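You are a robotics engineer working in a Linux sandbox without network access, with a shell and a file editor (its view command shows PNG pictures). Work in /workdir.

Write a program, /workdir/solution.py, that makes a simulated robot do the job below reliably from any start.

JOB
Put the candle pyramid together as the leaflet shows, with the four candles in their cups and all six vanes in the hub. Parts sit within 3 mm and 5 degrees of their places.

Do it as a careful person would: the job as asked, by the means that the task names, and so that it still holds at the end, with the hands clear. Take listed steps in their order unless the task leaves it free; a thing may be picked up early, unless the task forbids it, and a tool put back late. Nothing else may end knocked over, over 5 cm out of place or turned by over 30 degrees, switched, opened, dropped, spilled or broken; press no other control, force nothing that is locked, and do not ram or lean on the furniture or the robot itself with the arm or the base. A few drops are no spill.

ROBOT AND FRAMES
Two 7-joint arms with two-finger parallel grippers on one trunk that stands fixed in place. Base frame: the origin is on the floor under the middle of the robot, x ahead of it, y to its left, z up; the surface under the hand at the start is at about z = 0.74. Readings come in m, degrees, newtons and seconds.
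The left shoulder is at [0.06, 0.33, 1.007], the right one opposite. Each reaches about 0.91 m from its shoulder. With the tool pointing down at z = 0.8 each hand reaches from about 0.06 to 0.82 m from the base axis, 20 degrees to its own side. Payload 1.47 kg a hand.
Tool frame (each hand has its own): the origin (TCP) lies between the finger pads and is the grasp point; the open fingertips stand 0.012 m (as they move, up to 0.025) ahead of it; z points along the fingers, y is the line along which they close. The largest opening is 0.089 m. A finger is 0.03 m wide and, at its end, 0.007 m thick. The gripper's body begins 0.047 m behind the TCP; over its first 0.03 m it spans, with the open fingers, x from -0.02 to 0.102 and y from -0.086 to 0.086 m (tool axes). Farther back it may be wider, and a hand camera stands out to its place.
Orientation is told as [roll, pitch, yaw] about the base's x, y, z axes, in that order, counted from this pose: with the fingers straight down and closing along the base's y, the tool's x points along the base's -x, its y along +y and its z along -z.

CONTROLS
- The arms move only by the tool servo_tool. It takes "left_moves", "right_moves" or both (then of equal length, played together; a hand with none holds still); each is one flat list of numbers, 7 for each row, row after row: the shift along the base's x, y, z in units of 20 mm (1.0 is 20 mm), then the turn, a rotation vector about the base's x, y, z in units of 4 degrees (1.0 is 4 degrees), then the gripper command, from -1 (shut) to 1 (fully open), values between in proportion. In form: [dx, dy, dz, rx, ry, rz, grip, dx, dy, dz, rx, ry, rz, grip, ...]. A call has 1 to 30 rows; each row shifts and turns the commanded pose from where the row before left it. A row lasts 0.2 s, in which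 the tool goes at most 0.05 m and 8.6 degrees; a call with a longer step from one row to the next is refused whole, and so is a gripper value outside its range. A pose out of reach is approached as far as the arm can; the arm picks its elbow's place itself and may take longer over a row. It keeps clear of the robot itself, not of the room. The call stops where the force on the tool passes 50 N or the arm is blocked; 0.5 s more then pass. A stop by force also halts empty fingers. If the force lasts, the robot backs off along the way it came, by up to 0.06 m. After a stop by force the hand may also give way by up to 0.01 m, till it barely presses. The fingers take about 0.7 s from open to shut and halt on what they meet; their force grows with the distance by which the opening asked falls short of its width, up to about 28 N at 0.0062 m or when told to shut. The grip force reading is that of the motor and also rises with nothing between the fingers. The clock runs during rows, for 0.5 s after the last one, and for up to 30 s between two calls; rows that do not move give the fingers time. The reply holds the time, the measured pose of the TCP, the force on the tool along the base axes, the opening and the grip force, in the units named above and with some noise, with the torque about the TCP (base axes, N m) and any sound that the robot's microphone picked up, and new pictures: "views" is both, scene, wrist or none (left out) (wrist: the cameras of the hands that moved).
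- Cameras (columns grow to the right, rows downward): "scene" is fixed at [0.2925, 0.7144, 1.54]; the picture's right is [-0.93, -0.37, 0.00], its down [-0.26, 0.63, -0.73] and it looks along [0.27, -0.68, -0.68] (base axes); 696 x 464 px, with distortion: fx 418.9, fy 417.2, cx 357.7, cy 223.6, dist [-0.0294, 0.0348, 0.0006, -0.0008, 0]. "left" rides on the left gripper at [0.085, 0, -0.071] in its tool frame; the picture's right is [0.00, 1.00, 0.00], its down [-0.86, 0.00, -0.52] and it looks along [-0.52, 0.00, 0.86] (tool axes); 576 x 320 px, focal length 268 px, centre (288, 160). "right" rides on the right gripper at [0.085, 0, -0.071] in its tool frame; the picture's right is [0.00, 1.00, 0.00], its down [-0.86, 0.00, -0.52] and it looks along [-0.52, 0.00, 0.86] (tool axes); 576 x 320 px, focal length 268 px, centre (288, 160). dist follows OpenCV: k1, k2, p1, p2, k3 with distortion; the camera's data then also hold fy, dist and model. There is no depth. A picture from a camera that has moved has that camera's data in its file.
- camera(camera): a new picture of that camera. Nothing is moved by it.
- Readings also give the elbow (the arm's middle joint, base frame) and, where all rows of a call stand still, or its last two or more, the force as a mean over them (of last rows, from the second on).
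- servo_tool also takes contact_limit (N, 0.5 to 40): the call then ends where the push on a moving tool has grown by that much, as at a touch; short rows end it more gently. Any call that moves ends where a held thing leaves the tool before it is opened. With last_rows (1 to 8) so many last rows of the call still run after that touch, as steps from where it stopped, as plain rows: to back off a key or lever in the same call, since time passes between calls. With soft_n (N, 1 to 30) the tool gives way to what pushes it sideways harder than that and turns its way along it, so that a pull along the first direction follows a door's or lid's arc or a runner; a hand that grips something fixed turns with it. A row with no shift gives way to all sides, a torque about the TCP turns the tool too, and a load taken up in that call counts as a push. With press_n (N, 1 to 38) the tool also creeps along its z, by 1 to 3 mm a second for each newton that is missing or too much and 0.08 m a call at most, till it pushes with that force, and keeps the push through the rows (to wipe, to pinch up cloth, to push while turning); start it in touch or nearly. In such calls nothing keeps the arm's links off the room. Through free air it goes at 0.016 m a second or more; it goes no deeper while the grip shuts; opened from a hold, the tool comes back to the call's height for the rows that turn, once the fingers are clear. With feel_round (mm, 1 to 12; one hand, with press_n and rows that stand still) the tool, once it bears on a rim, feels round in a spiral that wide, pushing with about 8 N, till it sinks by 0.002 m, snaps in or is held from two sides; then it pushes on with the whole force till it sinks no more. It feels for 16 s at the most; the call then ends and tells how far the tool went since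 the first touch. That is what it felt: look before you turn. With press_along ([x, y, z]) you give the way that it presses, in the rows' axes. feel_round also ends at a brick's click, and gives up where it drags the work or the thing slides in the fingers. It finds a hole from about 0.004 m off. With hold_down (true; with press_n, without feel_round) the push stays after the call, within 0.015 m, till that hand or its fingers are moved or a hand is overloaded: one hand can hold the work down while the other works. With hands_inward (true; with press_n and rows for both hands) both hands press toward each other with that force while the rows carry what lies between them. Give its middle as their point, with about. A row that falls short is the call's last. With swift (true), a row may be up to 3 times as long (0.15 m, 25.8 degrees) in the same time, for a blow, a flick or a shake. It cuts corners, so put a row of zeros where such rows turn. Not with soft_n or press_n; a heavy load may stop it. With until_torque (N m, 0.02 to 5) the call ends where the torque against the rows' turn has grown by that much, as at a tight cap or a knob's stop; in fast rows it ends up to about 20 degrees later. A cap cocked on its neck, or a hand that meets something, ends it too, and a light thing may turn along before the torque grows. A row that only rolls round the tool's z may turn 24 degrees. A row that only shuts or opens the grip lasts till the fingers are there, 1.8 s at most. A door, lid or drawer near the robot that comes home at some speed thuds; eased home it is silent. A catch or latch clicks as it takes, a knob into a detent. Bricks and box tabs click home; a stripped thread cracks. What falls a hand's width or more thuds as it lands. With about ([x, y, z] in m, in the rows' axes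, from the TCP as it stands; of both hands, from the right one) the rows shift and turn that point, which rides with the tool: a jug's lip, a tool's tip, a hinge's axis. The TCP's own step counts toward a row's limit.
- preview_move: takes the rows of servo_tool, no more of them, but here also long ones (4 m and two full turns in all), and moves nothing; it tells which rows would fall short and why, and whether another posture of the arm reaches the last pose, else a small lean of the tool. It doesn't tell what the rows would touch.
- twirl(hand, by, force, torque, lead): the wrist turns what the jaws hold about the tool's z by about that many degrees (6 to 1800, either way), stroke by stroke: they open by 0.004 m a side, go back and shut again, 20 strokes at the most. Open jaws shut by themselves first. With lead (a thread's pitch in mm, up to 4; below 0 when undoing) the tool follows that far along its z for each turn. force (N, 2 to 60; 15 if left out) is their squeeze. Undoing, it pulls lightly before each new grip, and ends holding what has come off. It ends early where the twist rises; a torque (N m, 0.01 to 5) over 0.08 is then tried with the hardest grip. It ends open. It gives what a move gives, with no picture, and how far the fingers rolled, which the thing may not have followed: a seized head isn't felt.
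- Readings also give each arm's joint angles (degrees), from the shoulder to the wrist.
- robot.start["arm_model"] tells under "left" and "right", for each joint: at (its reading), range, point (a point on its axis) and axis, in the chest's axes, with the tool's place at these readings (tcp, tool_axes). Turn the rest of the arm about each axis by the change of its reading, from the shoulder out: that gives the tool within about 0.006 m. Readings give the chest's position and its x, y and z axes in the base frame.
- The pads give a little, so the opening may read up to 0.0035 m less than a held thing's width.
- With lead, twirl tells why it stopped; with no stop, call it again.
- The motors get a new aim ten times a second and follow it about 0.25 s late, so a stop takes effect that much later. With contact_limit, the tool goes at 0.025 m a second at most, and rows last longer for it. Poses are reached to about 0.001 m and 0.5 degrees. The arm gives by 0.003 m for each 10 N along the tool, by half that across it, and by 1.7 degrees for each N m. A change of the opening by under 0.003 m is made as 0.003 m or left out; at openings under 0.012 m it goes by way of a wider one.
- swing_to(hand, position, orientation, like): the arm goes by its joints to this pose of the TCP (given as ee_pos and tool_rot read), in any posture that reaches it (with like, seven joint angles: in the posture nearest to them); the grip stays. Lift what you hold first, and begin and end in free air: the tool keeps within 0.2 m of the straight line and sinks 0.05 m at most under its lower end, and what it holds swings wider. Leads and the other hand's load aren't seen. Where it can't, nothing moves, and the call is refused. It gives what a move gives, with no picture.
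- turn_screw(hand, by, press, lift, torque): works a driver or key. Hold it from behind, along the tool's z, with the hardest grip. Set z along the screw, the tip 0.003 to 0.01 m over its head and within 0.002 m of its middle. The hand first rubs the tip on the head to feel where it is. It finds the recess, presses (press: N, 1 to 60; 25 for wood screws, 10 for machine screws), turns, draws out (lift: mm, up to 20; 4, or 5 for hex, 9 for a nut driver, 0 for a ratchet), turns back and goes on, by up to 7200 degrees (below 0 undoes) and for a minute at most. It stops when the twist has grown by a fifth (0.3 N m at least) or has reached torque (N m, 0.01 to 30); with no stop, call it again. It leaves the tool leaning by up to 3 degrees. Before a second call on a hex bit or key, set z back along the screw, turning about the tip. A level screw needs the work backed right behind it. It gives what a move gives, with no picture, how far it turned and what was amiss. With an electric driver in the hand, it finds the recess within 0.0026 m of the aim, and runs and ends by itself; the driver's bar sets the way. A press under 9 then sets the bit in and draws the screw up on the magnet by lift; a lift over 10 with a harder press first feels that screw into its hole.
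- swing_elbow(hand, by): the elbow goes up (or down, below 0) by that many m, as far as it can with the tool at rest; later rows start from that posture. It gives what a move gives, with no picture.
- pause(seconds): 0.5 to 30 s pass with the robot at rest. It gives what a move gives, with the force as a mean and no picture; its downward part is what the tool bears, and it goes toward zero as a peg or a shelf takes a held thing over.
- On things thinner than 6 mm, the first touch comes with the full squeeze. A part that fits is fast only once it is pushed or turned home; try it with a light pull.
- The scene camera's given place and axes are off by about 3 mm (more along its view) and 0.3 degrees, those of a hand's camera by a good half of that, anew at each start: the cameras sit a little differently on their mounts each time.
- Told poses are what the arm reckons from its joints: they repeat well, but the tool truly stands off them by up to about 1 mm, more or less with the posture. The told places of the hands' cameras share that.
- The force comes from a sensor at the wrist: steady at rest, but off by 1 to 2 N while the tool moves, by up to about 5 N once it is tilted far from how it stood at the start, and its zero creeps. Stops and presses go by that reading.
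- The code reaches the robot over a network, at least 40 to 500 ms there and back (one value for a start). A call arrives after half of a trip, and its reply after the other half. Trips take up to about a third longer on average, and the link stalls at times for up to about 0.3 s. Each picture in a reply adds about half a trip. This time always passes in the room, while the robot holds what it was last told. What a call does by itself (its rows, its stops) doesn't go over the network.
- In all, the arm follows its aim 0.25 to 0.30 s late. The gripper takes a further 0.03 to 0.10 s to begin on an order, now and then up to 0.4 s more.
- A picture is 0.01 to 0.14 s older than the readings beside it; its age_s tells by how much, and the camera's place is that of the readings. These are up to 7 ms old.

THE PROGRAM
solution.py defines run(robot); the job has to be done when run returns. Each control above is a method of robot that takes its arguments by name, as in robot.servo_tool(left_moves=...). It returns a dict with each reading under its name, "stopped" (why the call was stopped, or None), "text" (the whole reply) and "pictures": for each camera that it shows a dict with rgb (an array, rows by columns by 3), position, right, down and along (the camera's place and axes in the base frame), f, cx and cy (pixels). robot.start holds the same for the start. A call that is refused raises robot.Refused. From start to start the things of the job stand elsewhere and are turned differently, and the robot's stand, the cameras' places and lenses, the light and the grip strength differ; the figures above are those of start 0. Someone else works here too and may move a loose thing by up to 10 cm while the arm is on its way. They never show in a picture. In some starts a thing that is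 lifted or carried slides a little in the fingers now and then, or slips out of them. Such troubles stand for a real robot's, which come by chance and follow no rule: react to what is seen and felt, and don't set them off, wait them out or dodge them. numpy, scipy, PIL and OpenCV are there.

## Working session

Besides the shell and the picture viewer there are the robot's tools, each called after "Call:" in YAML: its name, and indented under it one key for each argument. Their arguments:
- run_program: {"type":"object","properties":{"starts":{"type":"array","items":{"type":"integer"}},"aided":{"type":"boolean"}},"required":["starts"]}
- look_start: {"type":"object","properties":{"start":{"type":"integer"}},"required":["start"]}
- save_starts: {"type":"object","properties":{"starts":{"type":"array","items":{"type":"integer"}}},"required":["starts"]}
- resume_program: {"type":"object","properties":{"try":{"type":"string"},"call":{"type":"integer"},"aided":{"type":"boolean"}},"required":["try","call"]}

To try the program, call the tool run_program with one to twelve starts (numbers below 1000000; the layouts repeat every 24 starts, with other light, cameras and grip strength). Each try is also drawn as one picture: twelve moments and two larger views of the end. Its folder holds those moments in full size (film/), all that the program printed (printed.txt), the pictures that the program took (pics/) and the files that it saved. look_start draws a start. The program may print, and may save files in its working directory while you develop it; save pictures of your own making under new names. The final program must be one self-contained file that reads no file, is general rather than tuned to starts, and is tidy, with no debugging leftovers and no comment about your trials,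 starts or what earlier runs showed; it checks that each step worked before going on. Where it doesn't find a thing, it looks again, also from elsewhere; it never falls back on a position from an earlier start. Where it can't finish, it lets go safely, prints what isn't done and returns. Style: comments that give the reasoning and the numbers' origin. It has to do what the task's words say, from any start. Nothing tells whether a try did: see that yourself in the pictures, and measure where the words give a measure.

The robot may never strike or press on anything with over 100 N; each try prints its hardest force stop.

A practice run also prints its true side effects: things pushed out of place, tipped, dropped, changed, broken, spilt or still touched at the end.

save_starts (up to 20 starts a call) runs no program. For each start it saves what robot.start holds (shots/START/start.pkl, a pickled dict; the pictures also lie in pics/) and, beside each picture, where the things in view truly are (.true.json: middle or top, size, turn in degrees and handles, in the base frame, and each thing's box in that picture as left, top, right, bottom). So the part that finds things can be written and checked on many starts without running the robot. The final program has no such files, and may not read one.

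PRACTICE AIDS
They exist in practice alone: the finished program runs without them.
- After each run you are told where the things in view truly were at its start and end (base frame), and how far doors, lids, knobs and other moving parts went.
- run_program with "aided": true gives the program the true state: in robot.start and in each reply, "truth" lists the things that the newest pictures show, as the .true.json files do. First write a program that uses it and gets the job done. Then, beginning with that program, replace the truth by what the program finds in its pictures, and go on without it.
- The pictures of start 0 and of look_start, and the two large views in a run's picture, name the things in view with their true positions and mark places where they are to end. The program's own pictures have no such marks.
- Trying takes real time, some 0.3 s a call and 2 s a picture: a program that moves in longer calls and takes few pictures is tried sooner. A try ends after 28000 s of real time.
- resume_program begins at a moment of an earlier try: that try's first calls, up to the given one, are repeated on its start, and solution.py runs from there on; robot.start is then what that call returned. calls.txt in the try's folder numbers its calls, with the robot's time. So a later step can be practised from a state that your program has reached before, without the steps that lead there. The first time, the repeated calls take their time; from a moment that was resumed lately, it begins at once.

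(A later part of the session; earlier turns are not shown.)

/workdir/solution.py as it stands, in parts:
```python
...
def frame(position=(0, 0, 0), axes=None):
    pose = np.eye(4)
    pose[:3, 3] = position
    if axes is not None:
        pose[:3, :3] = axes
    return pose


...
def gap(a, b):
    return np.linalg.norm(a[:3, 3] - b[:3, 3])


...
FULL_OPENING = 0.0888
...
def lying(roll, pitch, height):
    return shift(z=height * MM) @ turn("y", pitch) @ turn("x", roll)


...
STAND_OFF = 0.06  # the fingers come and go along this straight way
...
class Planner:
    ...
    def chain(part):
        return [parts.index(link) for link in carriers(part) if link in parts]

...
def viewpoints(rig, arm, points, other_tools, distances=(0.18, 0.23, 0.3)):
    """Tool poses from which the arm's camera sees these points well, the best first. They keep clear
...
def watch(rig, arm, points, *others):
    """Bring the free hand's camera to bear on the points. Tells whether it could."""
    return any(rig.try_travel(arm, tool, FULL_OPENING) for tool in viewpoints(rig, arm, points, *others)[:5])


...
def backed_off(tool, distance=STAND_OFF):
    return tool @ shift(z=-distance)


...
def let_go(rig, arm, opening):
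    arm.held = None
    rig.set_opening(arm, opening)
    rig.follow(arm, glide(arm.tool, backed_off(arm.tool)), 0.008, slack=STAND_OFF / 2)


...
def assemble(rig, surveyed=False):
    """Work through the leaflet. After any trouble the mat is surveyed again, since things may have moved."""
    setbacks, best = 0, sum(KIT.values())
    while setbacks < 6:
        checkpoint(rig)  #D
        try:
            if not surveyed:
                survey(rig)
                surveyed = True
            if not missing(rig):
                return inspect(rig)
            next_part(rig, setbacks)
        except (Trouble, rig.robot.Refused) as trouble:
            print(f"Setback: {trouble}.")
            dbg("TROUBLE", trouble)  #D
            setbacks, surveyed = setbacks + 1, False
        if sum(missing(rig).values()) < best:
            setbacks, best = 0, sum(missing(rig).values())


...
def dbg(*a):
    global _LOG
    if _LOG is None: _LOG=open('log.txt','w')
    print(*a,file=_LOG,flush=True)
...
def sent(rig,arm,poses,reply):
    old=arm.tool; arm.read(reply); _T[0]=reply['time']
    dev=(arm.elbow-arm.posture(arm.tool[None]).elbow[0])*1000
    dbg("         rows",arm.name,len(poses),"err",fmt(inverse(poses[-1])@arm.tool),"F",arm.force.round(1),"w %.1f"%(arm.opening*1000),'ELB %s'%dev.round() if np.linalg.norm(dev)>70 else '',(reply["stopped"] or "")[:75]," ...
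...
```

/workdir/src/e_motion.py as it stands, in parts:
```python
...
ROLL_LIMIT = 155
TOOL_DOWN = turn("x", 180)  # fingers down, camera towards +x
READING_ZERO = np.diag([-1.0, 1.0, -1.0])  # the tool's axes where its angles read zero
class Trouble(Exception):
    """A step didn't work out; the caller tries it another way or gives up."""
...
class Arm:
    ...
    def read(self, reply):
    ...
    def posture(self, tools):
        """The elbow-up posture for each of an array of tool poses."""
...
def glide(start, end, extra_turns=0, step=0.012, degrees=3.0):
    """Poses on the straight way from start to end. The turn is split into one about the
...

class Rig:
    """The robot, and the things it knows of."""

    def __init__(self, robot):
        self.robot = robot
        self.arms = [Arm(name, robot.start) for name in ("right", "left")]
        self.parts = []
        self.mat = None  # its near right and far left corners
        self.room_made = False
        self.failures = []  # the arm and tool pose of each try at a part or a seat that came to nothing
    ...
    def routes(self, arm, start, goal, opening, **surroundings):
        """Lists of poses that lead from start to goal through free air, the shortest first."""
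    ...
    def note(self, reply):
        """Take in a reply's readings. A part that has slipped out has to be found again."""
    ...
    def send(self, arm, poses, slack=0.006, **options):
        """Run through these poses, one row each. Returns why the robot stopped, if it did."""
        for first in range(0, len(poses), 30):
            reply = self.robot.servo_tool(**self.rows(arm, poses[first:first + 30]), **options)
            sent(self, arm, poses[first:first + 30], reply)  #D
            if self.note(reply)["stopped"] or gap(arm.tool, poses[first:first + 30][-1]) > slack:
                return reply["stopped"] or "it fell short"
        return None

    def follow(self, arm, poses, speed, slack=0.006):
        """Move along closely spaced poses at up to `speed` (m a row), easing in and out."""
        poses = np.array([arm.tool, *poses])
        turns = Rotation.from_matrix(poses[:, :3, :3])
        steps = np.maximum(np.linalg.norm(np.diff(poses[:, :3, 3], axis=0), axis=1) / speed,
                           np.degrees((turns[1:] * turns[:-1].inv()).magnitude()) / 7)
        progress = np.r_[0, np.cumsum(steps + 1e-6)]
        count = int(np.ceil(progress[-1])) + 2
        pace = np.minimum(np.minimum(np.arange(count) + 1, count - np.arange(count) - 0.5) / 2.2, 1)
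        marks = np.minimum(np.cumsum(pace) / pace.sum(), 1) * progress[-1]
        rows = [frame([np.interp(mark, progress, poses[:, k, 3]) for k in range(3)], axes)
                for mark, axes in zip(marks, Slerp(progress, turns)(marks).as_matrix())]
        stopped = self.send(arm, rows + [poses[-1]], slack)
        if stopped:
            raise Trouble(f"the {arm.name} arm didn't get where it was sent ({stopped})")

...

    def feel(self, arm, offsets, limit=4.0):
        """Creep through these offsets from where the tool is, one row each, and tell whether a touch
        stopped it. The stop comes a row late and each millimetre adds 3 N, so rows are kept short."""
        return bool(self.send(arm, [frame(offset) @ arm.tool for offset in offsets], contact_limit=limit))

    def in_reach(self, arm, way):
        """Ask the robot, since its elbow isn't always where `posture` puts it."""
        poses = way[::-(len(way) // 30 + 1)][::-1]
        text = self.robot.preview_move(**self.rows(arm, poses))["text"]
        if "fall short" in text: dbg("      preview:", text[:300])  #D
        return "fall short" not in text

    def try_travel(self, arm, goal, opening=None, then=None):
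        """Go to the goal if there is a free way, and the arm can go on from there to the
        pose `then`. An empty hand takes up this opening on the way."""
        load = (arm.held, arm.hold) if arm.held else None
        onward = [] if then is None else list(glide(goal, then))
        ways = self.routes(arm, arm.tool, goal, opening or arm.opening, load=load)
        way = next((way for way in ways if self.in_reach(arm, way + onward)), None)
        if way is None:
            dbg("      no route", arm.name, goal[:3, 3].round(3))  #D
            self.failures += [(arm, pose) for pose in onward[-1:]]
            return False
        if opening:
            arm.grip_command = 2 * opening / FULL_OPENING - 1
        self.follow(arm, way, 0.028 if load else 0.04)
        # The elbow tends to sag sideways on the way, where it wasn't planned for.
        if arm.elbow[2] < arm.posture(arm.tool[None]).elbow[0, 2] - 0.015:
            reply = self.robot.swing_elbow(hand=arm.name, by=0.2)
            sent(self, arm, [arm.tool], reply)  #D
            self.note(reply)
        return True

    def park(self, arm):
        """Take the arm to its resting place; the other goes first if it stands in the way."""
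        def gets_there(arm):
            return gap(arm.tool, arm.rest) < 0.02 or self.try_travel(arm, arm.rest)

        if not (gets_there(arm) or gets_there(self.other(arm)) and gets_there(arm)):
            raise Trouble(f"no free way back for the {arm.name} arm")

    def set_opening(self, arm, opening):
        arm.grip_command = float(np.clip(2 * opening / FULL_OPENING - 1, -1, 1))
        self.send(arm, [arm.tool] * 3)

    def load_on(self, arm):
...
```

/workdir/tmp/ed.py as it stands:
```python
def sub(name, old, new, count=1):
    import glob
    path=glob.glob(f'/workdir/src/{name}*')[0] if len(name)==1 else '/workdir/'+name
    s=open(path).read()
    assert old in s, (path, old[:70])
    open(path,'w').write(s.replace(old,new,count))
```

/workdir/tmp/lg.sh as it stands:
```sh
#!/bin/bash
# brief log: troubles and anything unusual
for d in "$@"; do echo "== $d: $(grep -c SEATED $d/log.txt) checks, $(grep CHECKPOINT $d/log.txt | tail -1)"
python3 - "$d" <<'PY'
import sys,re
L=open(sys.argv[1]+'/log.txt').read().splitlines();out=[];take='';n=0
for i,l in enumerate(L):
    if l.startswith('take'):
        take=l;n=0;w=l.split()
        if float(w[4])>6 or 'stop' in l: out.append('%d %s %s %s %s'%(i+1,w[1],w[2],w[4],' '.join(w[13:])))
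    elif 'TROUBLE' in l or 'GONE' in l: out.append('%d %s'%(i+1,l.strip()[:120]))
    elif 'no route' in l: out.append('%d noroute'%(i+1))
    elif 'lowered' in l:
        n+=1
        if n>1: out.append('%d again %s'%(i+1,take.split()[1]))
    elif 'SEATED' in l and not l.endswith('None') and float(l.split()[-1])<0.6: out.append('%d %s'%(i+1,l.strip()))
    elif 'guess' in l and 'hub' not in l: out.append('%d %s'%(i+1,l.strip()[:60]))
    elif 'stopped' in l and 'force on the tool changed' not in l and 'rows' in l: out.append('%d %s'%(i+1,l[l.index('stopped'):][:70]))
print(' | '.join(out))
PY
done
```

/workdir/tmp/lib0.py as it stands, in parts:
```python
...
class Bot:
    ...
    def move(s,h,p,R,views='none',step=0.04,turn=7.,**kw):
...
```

```bash
cd /workdir && cp solution.py tmp/cand_021.py && (timeout 560 python3 tmp/t_plan.py $(seq 0 11) > tmp/h1.txt & timeout 560 python3 tmp/t_plan.py $(seq 12 23) > tmp/h2.txt; wait); cat tmp/h1.txt tmp/h2.txt | cut -c1-260
```

```text
0 25s EARLY[ 0.79 -0.18] [0.32 0.24]
1 17s 
2 28s vaL~_STOP[0.53 0.32]:14.5
3 25s vaL~>0:6.9
4 18s 
5 13s caR60:4.7 vaL0:3.9
6 20s caR60:6.1 vaL15:3.6 vaR45:5.9 vaL~>30:10.5 **NO vane at [0.77 0.22]**
7 16s 
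8 15s caR60:4.8 vaL15:3.5 vaR45:5.1 **NO vane at [0.77 0.22]** **NO vane at [0.77 0.27]**
9 18s EARLY[ 0.87 -0.09] [0.32 0.32] caL60:4.4 vaL15:3.5 **NO vane at [0.77 0.42]**
10 30s caL-45:3.5 vaR45:5.3 vaL>-15:6.7 vaL~_STOP[ 0.46 -0.24]:14.3 **NO vane at [0.76 0.27]** **NO vane at [0.76 0.33]**
11 17s 
12 32s EARLY[ 0.74 -0.09] [0.32 0.  ] vaL~>15:10.5
13 27s EARLY[ 0.89 -0.09] [0.32 0.24] caL60:4.4 vaL0:4.3 vaL~_STOP[ 0.39 -0.32]:15.4
14 15s **NO vane at [0.72 0.37]**
15 22s EARLY[ 0.71 -0.02] [0.32 0.08]
16 24s vaL~>0:7.6
17 37s caL60:4.2 caR60:4.0 vaL~>15:8.2 vaL~>45:11.7 **NO vane at [0.77 0.22]**
18 23s **NO vane at [0.66 0.45]**
19 25s EARLY[ 0.7  -0.01] [0.32 0.16] tuR75:5.5
20 17s 
21 17s vaR30:4.5 **NO vane at [0.72 0.22]**
22 26s vaL15:3.6 vaL15:4.0 vaL~_STOP[ 0.32 -0.08]:14.0
23 15s 
```

```bash
cd /workdir && python3 - <<'E'
import sys; sys.path.insert(0,'/workdir/tmp')
from ed import sub
sub('d','lying(90, -8, 7.1), lying(152, 4, 19.3)]}','lying(90, -8, 7.1), lying(-32, 13, 14.7), lying(152, 4, 19.3)]}')
sub('d','"vane": [lying(0, 3.4, 16), lying(-32, 13, 14.7)]}','"vane": [lying(0, 3.4, 16)]}')
E
python3 build.py; cp solution.py tmp/cand_021.py; (python3 tmp/t_plan.py 6 8 9 10 > tmp/h1.txt & python3 tmp/t_plan.py 14 17 18 21 > tmp/h2.txt; wait); cat tmp/h1.txt tmp/h2.txt | cut -c1-260
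```

```text
6 46s EARLY[0.77 0.17] [0.32 0.32] caR60:6.1 vaL15:3.6 vaL_STOP[0.32 0.08]:7.5 vaL_STOP[0.32 0.  ]:7.6 vaL~>30:11.3
8 24s EARLY[0.77 0.12] [0.46 0.32] caR60:4.8 vaL-30:5.3 vaL_STOP[0.46 0.4 ]:8.2 vaL_STOP[0.46 0.16]:8.6
9 22s EARLY[ 0.87 -0.09] [0.32 0.  ] caL60:4.4 vaL15:3.5 vaL_STOP[0.46 0.4 ]:7.8
10 40s caL-45:3.5 vaR45:5.3 vaL>-15:6.7 vaL_STOP[0.32 0.08]:7.0 vaL_STOP[0.32 0.08]:7.4 vaL~_STOP[0.53 0.24]:14.3
14 19s vaL_STOP[0.32 0.08]:7.4
17 58s caL60:4.2 caR60:4.0 vaL_STOP[0.32 0.08]:7.5 vaL~>15:8.2 vaL~_STOP[0.32 0.16]:11.6
18 31s EARLY[0.72 0.17] [0.53 0.32] vaL~_STOP[ 0.32 -0.24]:10.2
21 20s EARLY[0.72 0.01] [0.46 0.24] vaR30:4.7 vaL_STOP[0.39 0.08]:7.5
```

Call:
run_program:
  starts: [13,17,10,8,18,0]
  aided: true

```text
start 13: the program ran to its end; ended at 1177 s after 664 calls; force stops 0; side effects: none; picture: runs/021_start13/film.png
truly, at the start (base frame, m): pyramid base middle [0.642, -0.008, 0.764], turned -92.0 degrees; turntable middle [0.454, -0.282, 0.848], turned -104.0 degrees; wooden fir tree middle [0.581, -0.177, 0.777], turned 156.0 degrees; pillar middle [0.734, -0.359, 0.825], turned -100.0 degrees; pillar middle [0.725, -0.408, 0.825], turned -100.0 degrees; bridge bar middle [0.547, 0.385, 0.747], turned -168.0 degrees; candle middle [0.59, -0.295, 0.781], turned -90.0 degrees; candle middle [0.636, -0.294, 0.781], turned -90.0 degrees; candle middle [0.59, -0.341, 0.781], turned -90.0 degrees; candle middle [0.636, -0.34, 0.781], turned -90.0 degrees; vane hub middle [0.54, 0.181, 0.765], turned -121.0 degrees; vane middle [0.831, 0.52, 0.753], turned 52.0 degrees; vane middle [0.768, 0.364, 0.763], turned 0.0 degrees; vane middle [0.768, 0.312, 0.763], turned 0.0 degrees; vane middle [0.683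, 0.466, 0.753], turned -85.0 degrees; vane middle [0.767, 0.208, 0.763], turned 0.0 degrees
truly, at the end (base frame, m): pyramid base middle [0.642, -0.008, 0.764], turned -92.0 degrees; turntable middle [0.642, -0.007, 0.872], turned 49.0 degrees; wooden fir tree middle [0.642, -0.007, 0.855], turned 163.0 degrees; pillar middle [0.644, 0.071, 0.844], turned -62.0 degrees; pillar middle [0.64, -0.085, 0.844], turned -61.0 degrees; bridge bar middle [0.642, -0.007, 0.914], turned -92.0 degrees; candle middle [0.706, -0.061, 0.799], turned 72.0 degrees; candle middle [0.709, 0.041, 0.799], turned -151.0 degrees; candle middle [0.576, -0.056, 0.799], turned -18.0 degrees; candle middle [0.578, 0.046, 0.799], turned 83.0 degrees; vane hub middle [0.641, -0.006, 0.966], turned -134.0 degrees; vane middle [0.586, -0.063, 0.965], turned -134.0 degrees; vane middle [0.696, 0.051, 0.966], turned 46.0 degrees; vane middle [0.663, -0.082, 0.966], turned -74.0 degrees; vane middle [0.564, 0.013, 0.965], turned 166.0 degrees; vane middle [0.718, -0.025, 0.966], turned -14.0 degrees
Setback: the left arm didn't get where it was sent (it fell short).
The candle pyramid is put together.

start 17: the program ran to its end; ended at 1214 s after 666 calls; force stops 0; side effects: none; picture: runs/021_start17/film.png
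truly, at the start (base frame, m): pyramid base middle [0.654, -0.006, 0.764], turned -90.0 degrees; turntable middle [0.717, -0.192, 0.854], turned -91.0 degrees; wooden fir tree middle [0.389, -0.105, 0.777], turned 160.0 degrees; pillar middle [0.806, -0.308, 0.825], turned -102.0 degrees; pillar middle [0.795, -0.357, 0.825], turned -102.0 degrees; bridge bar middle [0.368, 0.16, 0.747], turned -145.0 degrees; candle middle [0.55, -0.297, 0.781], turned -86.0 degrees; candle middle [0.596, -0.294, 0.781], turned -86.0 degrees; candle middle [0.554, -0.343, 0.781], turned -86.0 degrees; candle middle [0.599, -0.34, 0.781], turned -86.0 degrees; vane hub middle [0.634, 0.199, 0.765], turned -93.0 degrees; vane middle [0.748, 0.531, 0.753], turned 94.0 degrees; vane middle [0.773, 0.373, 0.763], turned 0.0 degrees; vane middle [0.444, 0.339, 0.753], turned 78.0 degrees; vane middle [0.773, 0.269, 0.763], turned 0.0 degrees; vane middle [0.773, 0.217, 0.763], turned 0.0 degrees
truly, at the end (base frame, m): pyramid base middle [0.654, -0.005, 0.764], turned -90.0 degrees; turntable middle [0.654, -0.006, 0.872], turned -78.0 degrees; wooden fir tree middle [0.653, -0.006, 0.855], turned 157.0 degrees; pillar middle [0.654, 0.073, 0.844], turned -74.0 degrees; pillar middle [0.655, -0.083, 0.844], turned -75.0 degrees; bridge bar middle [0.654, -0.006, 0.914], turned -89.0 degrees; candle middle [0.59, -0.057, 0.799], turned 145.0 degrees; candle middle [0.589, 0.045, 0.799], turned 18.0 degrees; candle middle [0.719, 0.046, 0.799], turned -153.0 degrees; candle middle [0.721, -0.056, 0.799], turned -80.0 degrees; vane hub middle [0.653, -0.007, 0.966], turned -59.0 degrees; vane middle [0.613, 0.061, 0.965], turned 120.0 degrees; vane middle [0.692, 0.062, 0.966],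 turned 60.0 degrees; vane middle [0.574, -0.007, 0.965], turned -179.0 degrees; vane middle [0.732, -0.006, 0.966], turned 1.0 degrees; vane middle [0.693, -0.075, 0.966], turned -59.0 degrees
Setback: the left hand didn't get hold of the vane.
The candle pyramid is put together.

start 10: the program ran to its end; ended at 1492 s after 685 calls; force stops 0; side effects: none; picture: runs/021_start10/film.png
truly, at the start (base frame, m): pyramid base middle [0.627, -0.099, 0.764], turned -87.0 degrees; turntable middle [0.89, -0.262, 0.848], turned -73.0 degrees; wooden fir tree middle [0.394, -0.446, 0.777], turned -119.0 degrees; pillar middle [0.721, -0.47, 0.825], turned -111.0 degrees; pillar middle [0.703, -0.517, 0.825], turned -111.0 degrees; bridge bar middle [0.498, 0.125, 0.747], turned -86.0 degrees; candle middle [0.508, -0.335, 0.781], turned -97.0 degrees; candle middle [0.553, -0.341, 0.781], turned -97.0 degrees; candle middle [0.502, -0.381, 0.781], turned -97.0 degrees; candle middle [0.547, -0.387, 0.781], turned -97.0 degrees; vane hub middle [0.392, 0.037, 0.765], turned -104.0 degrees; vane middle [0.765, 0.325, 0.763], turned 1.0 degrees; vane middle [0.765, 0.273, 0.763], turned 1.0 degrees; vane middle [0.778, 0.439, 0.753], turned 56.0 degrees; vane middle [0.767, 0.169, 0.763], turned 1.0 degrees; vane middle [0.545, 0.316, 0.753], turned 71.0 degrees
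truly, at the end (base frame, m): pyramid base middle [0.627, -0.099, 0.764], turned -87.0 degrees; turntable middle [0.627, -0.1, 0.872], turned -32.0 degrees; wooden fir tree middle [0.628, -0.1, 0.855], turned -79.0 degrees; pillar middle [0.623, -0.021, 0.844], turned -132.0 degrees; pillar middle [0.631, -0.177, 0.844], turned -72.0 degrees; bridge bar middle [0.627, -0.1, 0.914], turned -87.0 degrees; candle middle [0.564, -0.154, 0.799], turned 149.0 degrees; candle middle [0.559, -0.051, 0.799], turned -1.0 degrees; candle middle [0.694, -0.147, 0.799], turned -153.0 degrees; candle middle [0.69, -0.045, 0.799], turned -111.0 degrees; vane hub middle [0.627, -0.1, 0.966], turned 19.0 degrees; vane middle [0.568, -0.048, 0.966], turned 139.0 degrees; vane middle [0.687, -0.153, 0.965], turned -41.0 degrees; vane middle [0.612, -0.178, 0.965], turned -101.0 degrees; vane middle [0.643, -0.023, 0.966], turned 79.0 degrees; vane middle [0.552, -0.126, 0.966], turned -161.0 degrees
Setback: the vane has rolled over where it was laid down.
The candle pyramid is put together.

start 8: the program ran to its end; ended at 1695 s after 870 calls; force stops 0; side effects: none; picture: runs/021_start8/film.png
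truly, at the start (base frame, m): pyramid base middle [0.655, -0.048, 0.764], turned -85.0 degrees; turntable middle [0.906, -0.214, 0.848], turned 31.0 degrees; wooden fir tree middle [0.521, -0.252, 0.777], turned -177.0 degrees; pillar middle [0.708, -0.407, 0.825], turned -67.0 degrees; pillar middle [0.727, -0.453, 0.825], turned -67.0 degrees; bridge bar middle [0.38, 0.132, 0.747], turned 90.0 degrees; candle middle [0.517, -0.326, 0.781], turned -93.0 degrees; candle middle [0.563, -0.328, 0.781], turned -93.0 degrees; candle middle [0.515, -0.371, 0.781], turned -93.0 degrees; candle middle [0.561, -0.374, 0.781], turned -93.0 degrees; vane hub middle [0.615, 0.166, 0.765], turned -101.0 degrees; vane middle [0.789, 0.407, 0.753], turned -101.0 degrees; vane middle [0.622, 0.358, 0.753], turned -40.0 degrees; vane middle [0.773, 0.271, 0.763], turned 0.0 degrees; vane middle [0.773, 0.219, 0.763], turned 0.0 degrees; vane middle [0.773, 0.167, 0.763], turned 0.0 degrees
truly, at the end (base frame, m): pyramid base middle [0.655, -0.048, 0.764], turned -85.0 degrees; turntable middle [0.655, -0.048, 0.872], turned 103.0 degrees; wooden fir tree middle [0.655, -0.049, 0.855], turned 87.0 degrees; pillar middle [0.661, -0.126, 0.844], turned 80.0 degrees; pillar middle [0.648, 0.03, 0.844], turned -114.0 degrees; bridge bar middle [0.655, -0.048, 0.914], turned -85.0 degrees; candle middle [0.715, 0.009, 0.799], turned -105.0 degrees; candle middle [0.594, -0.105, 0.799], turned 73.0 degrees; candle middle [0.724, -0.093, 0.799], turned 101.0 degrees; candle middle [0.585, -0.003, 0.799], turned 93.0 degrees; vane hub middle [0.656, -0.049, 0.966], turned -25.0 degrees; vane middle [0.72, -0.003, 0.965], turned 35.0 degrees; vane middle [0.591, -0.094, 0.966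], turned -145.0 degrees; vane middle [0.663, -0.128, 0.965], turned -85.0 degrees; vane middle [0.649, 0.03, 0.966], turned 95.0 degrees; vane middle [0.728, -0.082, 0.965], turned -25.0 degrees
Setback: the vane has rolled over where it was laid down.
Setback: the right arm didn't get where it was sent (it fell short).
Setback: the vane has rolled over where it was laid down.
Setback: found no way to take up the next part.
The candle pyramid is put together.

start 18: the program ran to its end; ended at 1374 s after 752 calls; force stops 0; side effects: none; picture: runs/021_start18/film.png
truly, at the start (base frame, m): pyramid base middle [0.571, -0.006, 0.764], turned -97.0 degrees; turntable middle [0.732, -0.211, 0.854], turned -109.0 degrees; wooden fir tree middle [0.49, -0.199, 0.777], turned -91.0 degrees; pillar middle [0.745, -0.335, 0.825], turned -62.0 degrees; pillar middle [0.769, -0.379, 0.825], turned -62.0 degrees; bridge bar middle [0.316, 0.016, 0.747], turned -86.0 degrees; candle middle [0.441, -0.285, 0.781], turned -68.0 degrees; candle middle [0.484, -0.268, 0.781], turned -68.0 degrees; candle middle [0.458, -0.327, 0.781], turned -68.0 degrees; candle middle [0.501, -0.31, 0.781], turned -68.0 degrees; vane hub middle [0.566, 0.189, 0.765], turned -106.0 degrees; vane middle [0.532, 0.391, 0.753], turned -12.0 degrees; vane middle [0.66, 0.45, 0.757], turned -91.0 degrees; vane middle [0.735, 0.432, 0.753], turned -92.0 degrees; vane middle [0.4, 0.193, 0.753], turned 172.0 degrees; vane middle [0.723, 0.217, 0.763], turned 0.0 degrees
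truly, at the end (base frame, m): pyramid base middle [0.571, -0.006, 0.764], turned -97.0 degrees; turntable middle [0.571, -0.006, 0.872], turned -86.0 degrees; wooden fir tree middle [0.571, -0.005, 0.855], turned -176.0 degrees; pillar middle [0.562, -0.083, 0.844], turned 69.0 degrees; pillar middle [0.581, 0.072, 0.844], turned -37.0 degrees; bridge bar middle [0.571, -0.005, 0.914], turned 83.0 degrees; candle middle [0.5, -0.048, 0.799], turned 143.0 degrees; candle middle [0.513, 0.053, 0.799], turned 0.0 degrees; candle middle [0.642, 0.037, 0.799], turned -120.0 degrees; candle middle [0.63, -0.064, 0.799], turned -149.0 degrees; vane hub middle [0.57, -0.005, 0.966], turned -98.0 degrees; vane middle [0.56, -0.084, 0.966], turned -98.0 degrees; vane middle [0.508, 0.043, 0.965], turned 142.0 degrees; vane middle [0.644, 0.025, 0.966], turned 22.0 degrees; vane middle [0.497, -0.035, 0.965], turned -158.0 degrees; vane middle [0.633, -0.054, 0.966], turned -38.0 degrees
Setback: the vane has rolled over where it was laid down.
Setback: the vane has rolled over where it was laid down.
The candle pyramid is put together.

start 0: the program ran to its end; ended at 1306 s after 620 calls; force stops 0; side effects: none; picture: runs/021_start0/film.png
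truly, at the start (base frame, m): pyramid base middle [0.532, -0.1, 0.764], turned -97.0 degrees; turntable middle [0.677, -0.291, 0.854], turned -89.0 degrees; wooden fir tree middle [0.518, -0.291, 0.777], turned 148.0 degrees; pillar middle [0.725, -0.403, 0.825], turned -65.0 degrees; pillar middle [0.746, -0.448, 0.825], turned -65.0 degrees; bridge bar middle [0.418, 0.136, 0.747], turned 54.0 degrees; candle middle [0.517, -0.399, 0.781], turned -89.0 degrees; candle middle [0.563, -0.398, 0.781], turned -89.0 degrees; candle middle [0.518, -0.445, 0.781], turned -89.0 degrees; candle middle [0.564, -0.444, 0.781], turned -89.0 degrees; vane hub middle [0.567, 0.102, 0.765], turned -98.0 degrees; vane middle [0.676, 0.446, 0.753], turned -10.0 degrees; vane middle [0.561, 0.2, 0.753], turned -171.0 degrees; vane middle [0.723, 0.221, 0.763], turned 0.0 degrees; vane middle [0.723, 0.169, 0.763], turned 0.0 degrees; vane middle [0.488, 0.361, 0.753], turned -148.0 degrees
truly, at the end (base frame, m): pyramid base middle [0.532, -0.1, 0.764], turned -97.0 degrees; turntable middle [0.532, -0.101, 0.872], turned 163.0 degrees; wooden fir tree middle [0.532, -0.101, 0.855], turned 31.0 degrees; pillar middle [0.543, -0.023, 0.844], turned -52.0 degrees; pillar middle [0.522, -0.177, 0.844], turned -36.0 degrees; bridge bar middle [0.532, -0.1, 0.914], turned 83.0 degrees; candle middle [0.59, -0.159, 0.799], turned -58.0 degrees; candle middle [0.474, -0.04, 0.799], turned -14.0 degrees; candle middle [0.461, -0.142, 0.799], turned 55.0 degrees; candle middle [0.604, -0.057, 0.799], turned 0.0 degrees; vane hub middle [0.533, -0.101, 0.966], turned 83.0 degrees; vane middle [0.46, -0.132, 0.966], turned -157.0 degrees; vane middle [0.47, -0.053, 0.966], turned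 143.0 degrees; vane middle [0.523, -0.18, 0.965], turned -97.0 degrees; vane middle [0.596, -0.149, 0.965], turned -37.0 degrees; vane middle [0.542, -0.023, 0.966], turned 83.0 degrees
The candle pyramid is put together.
```

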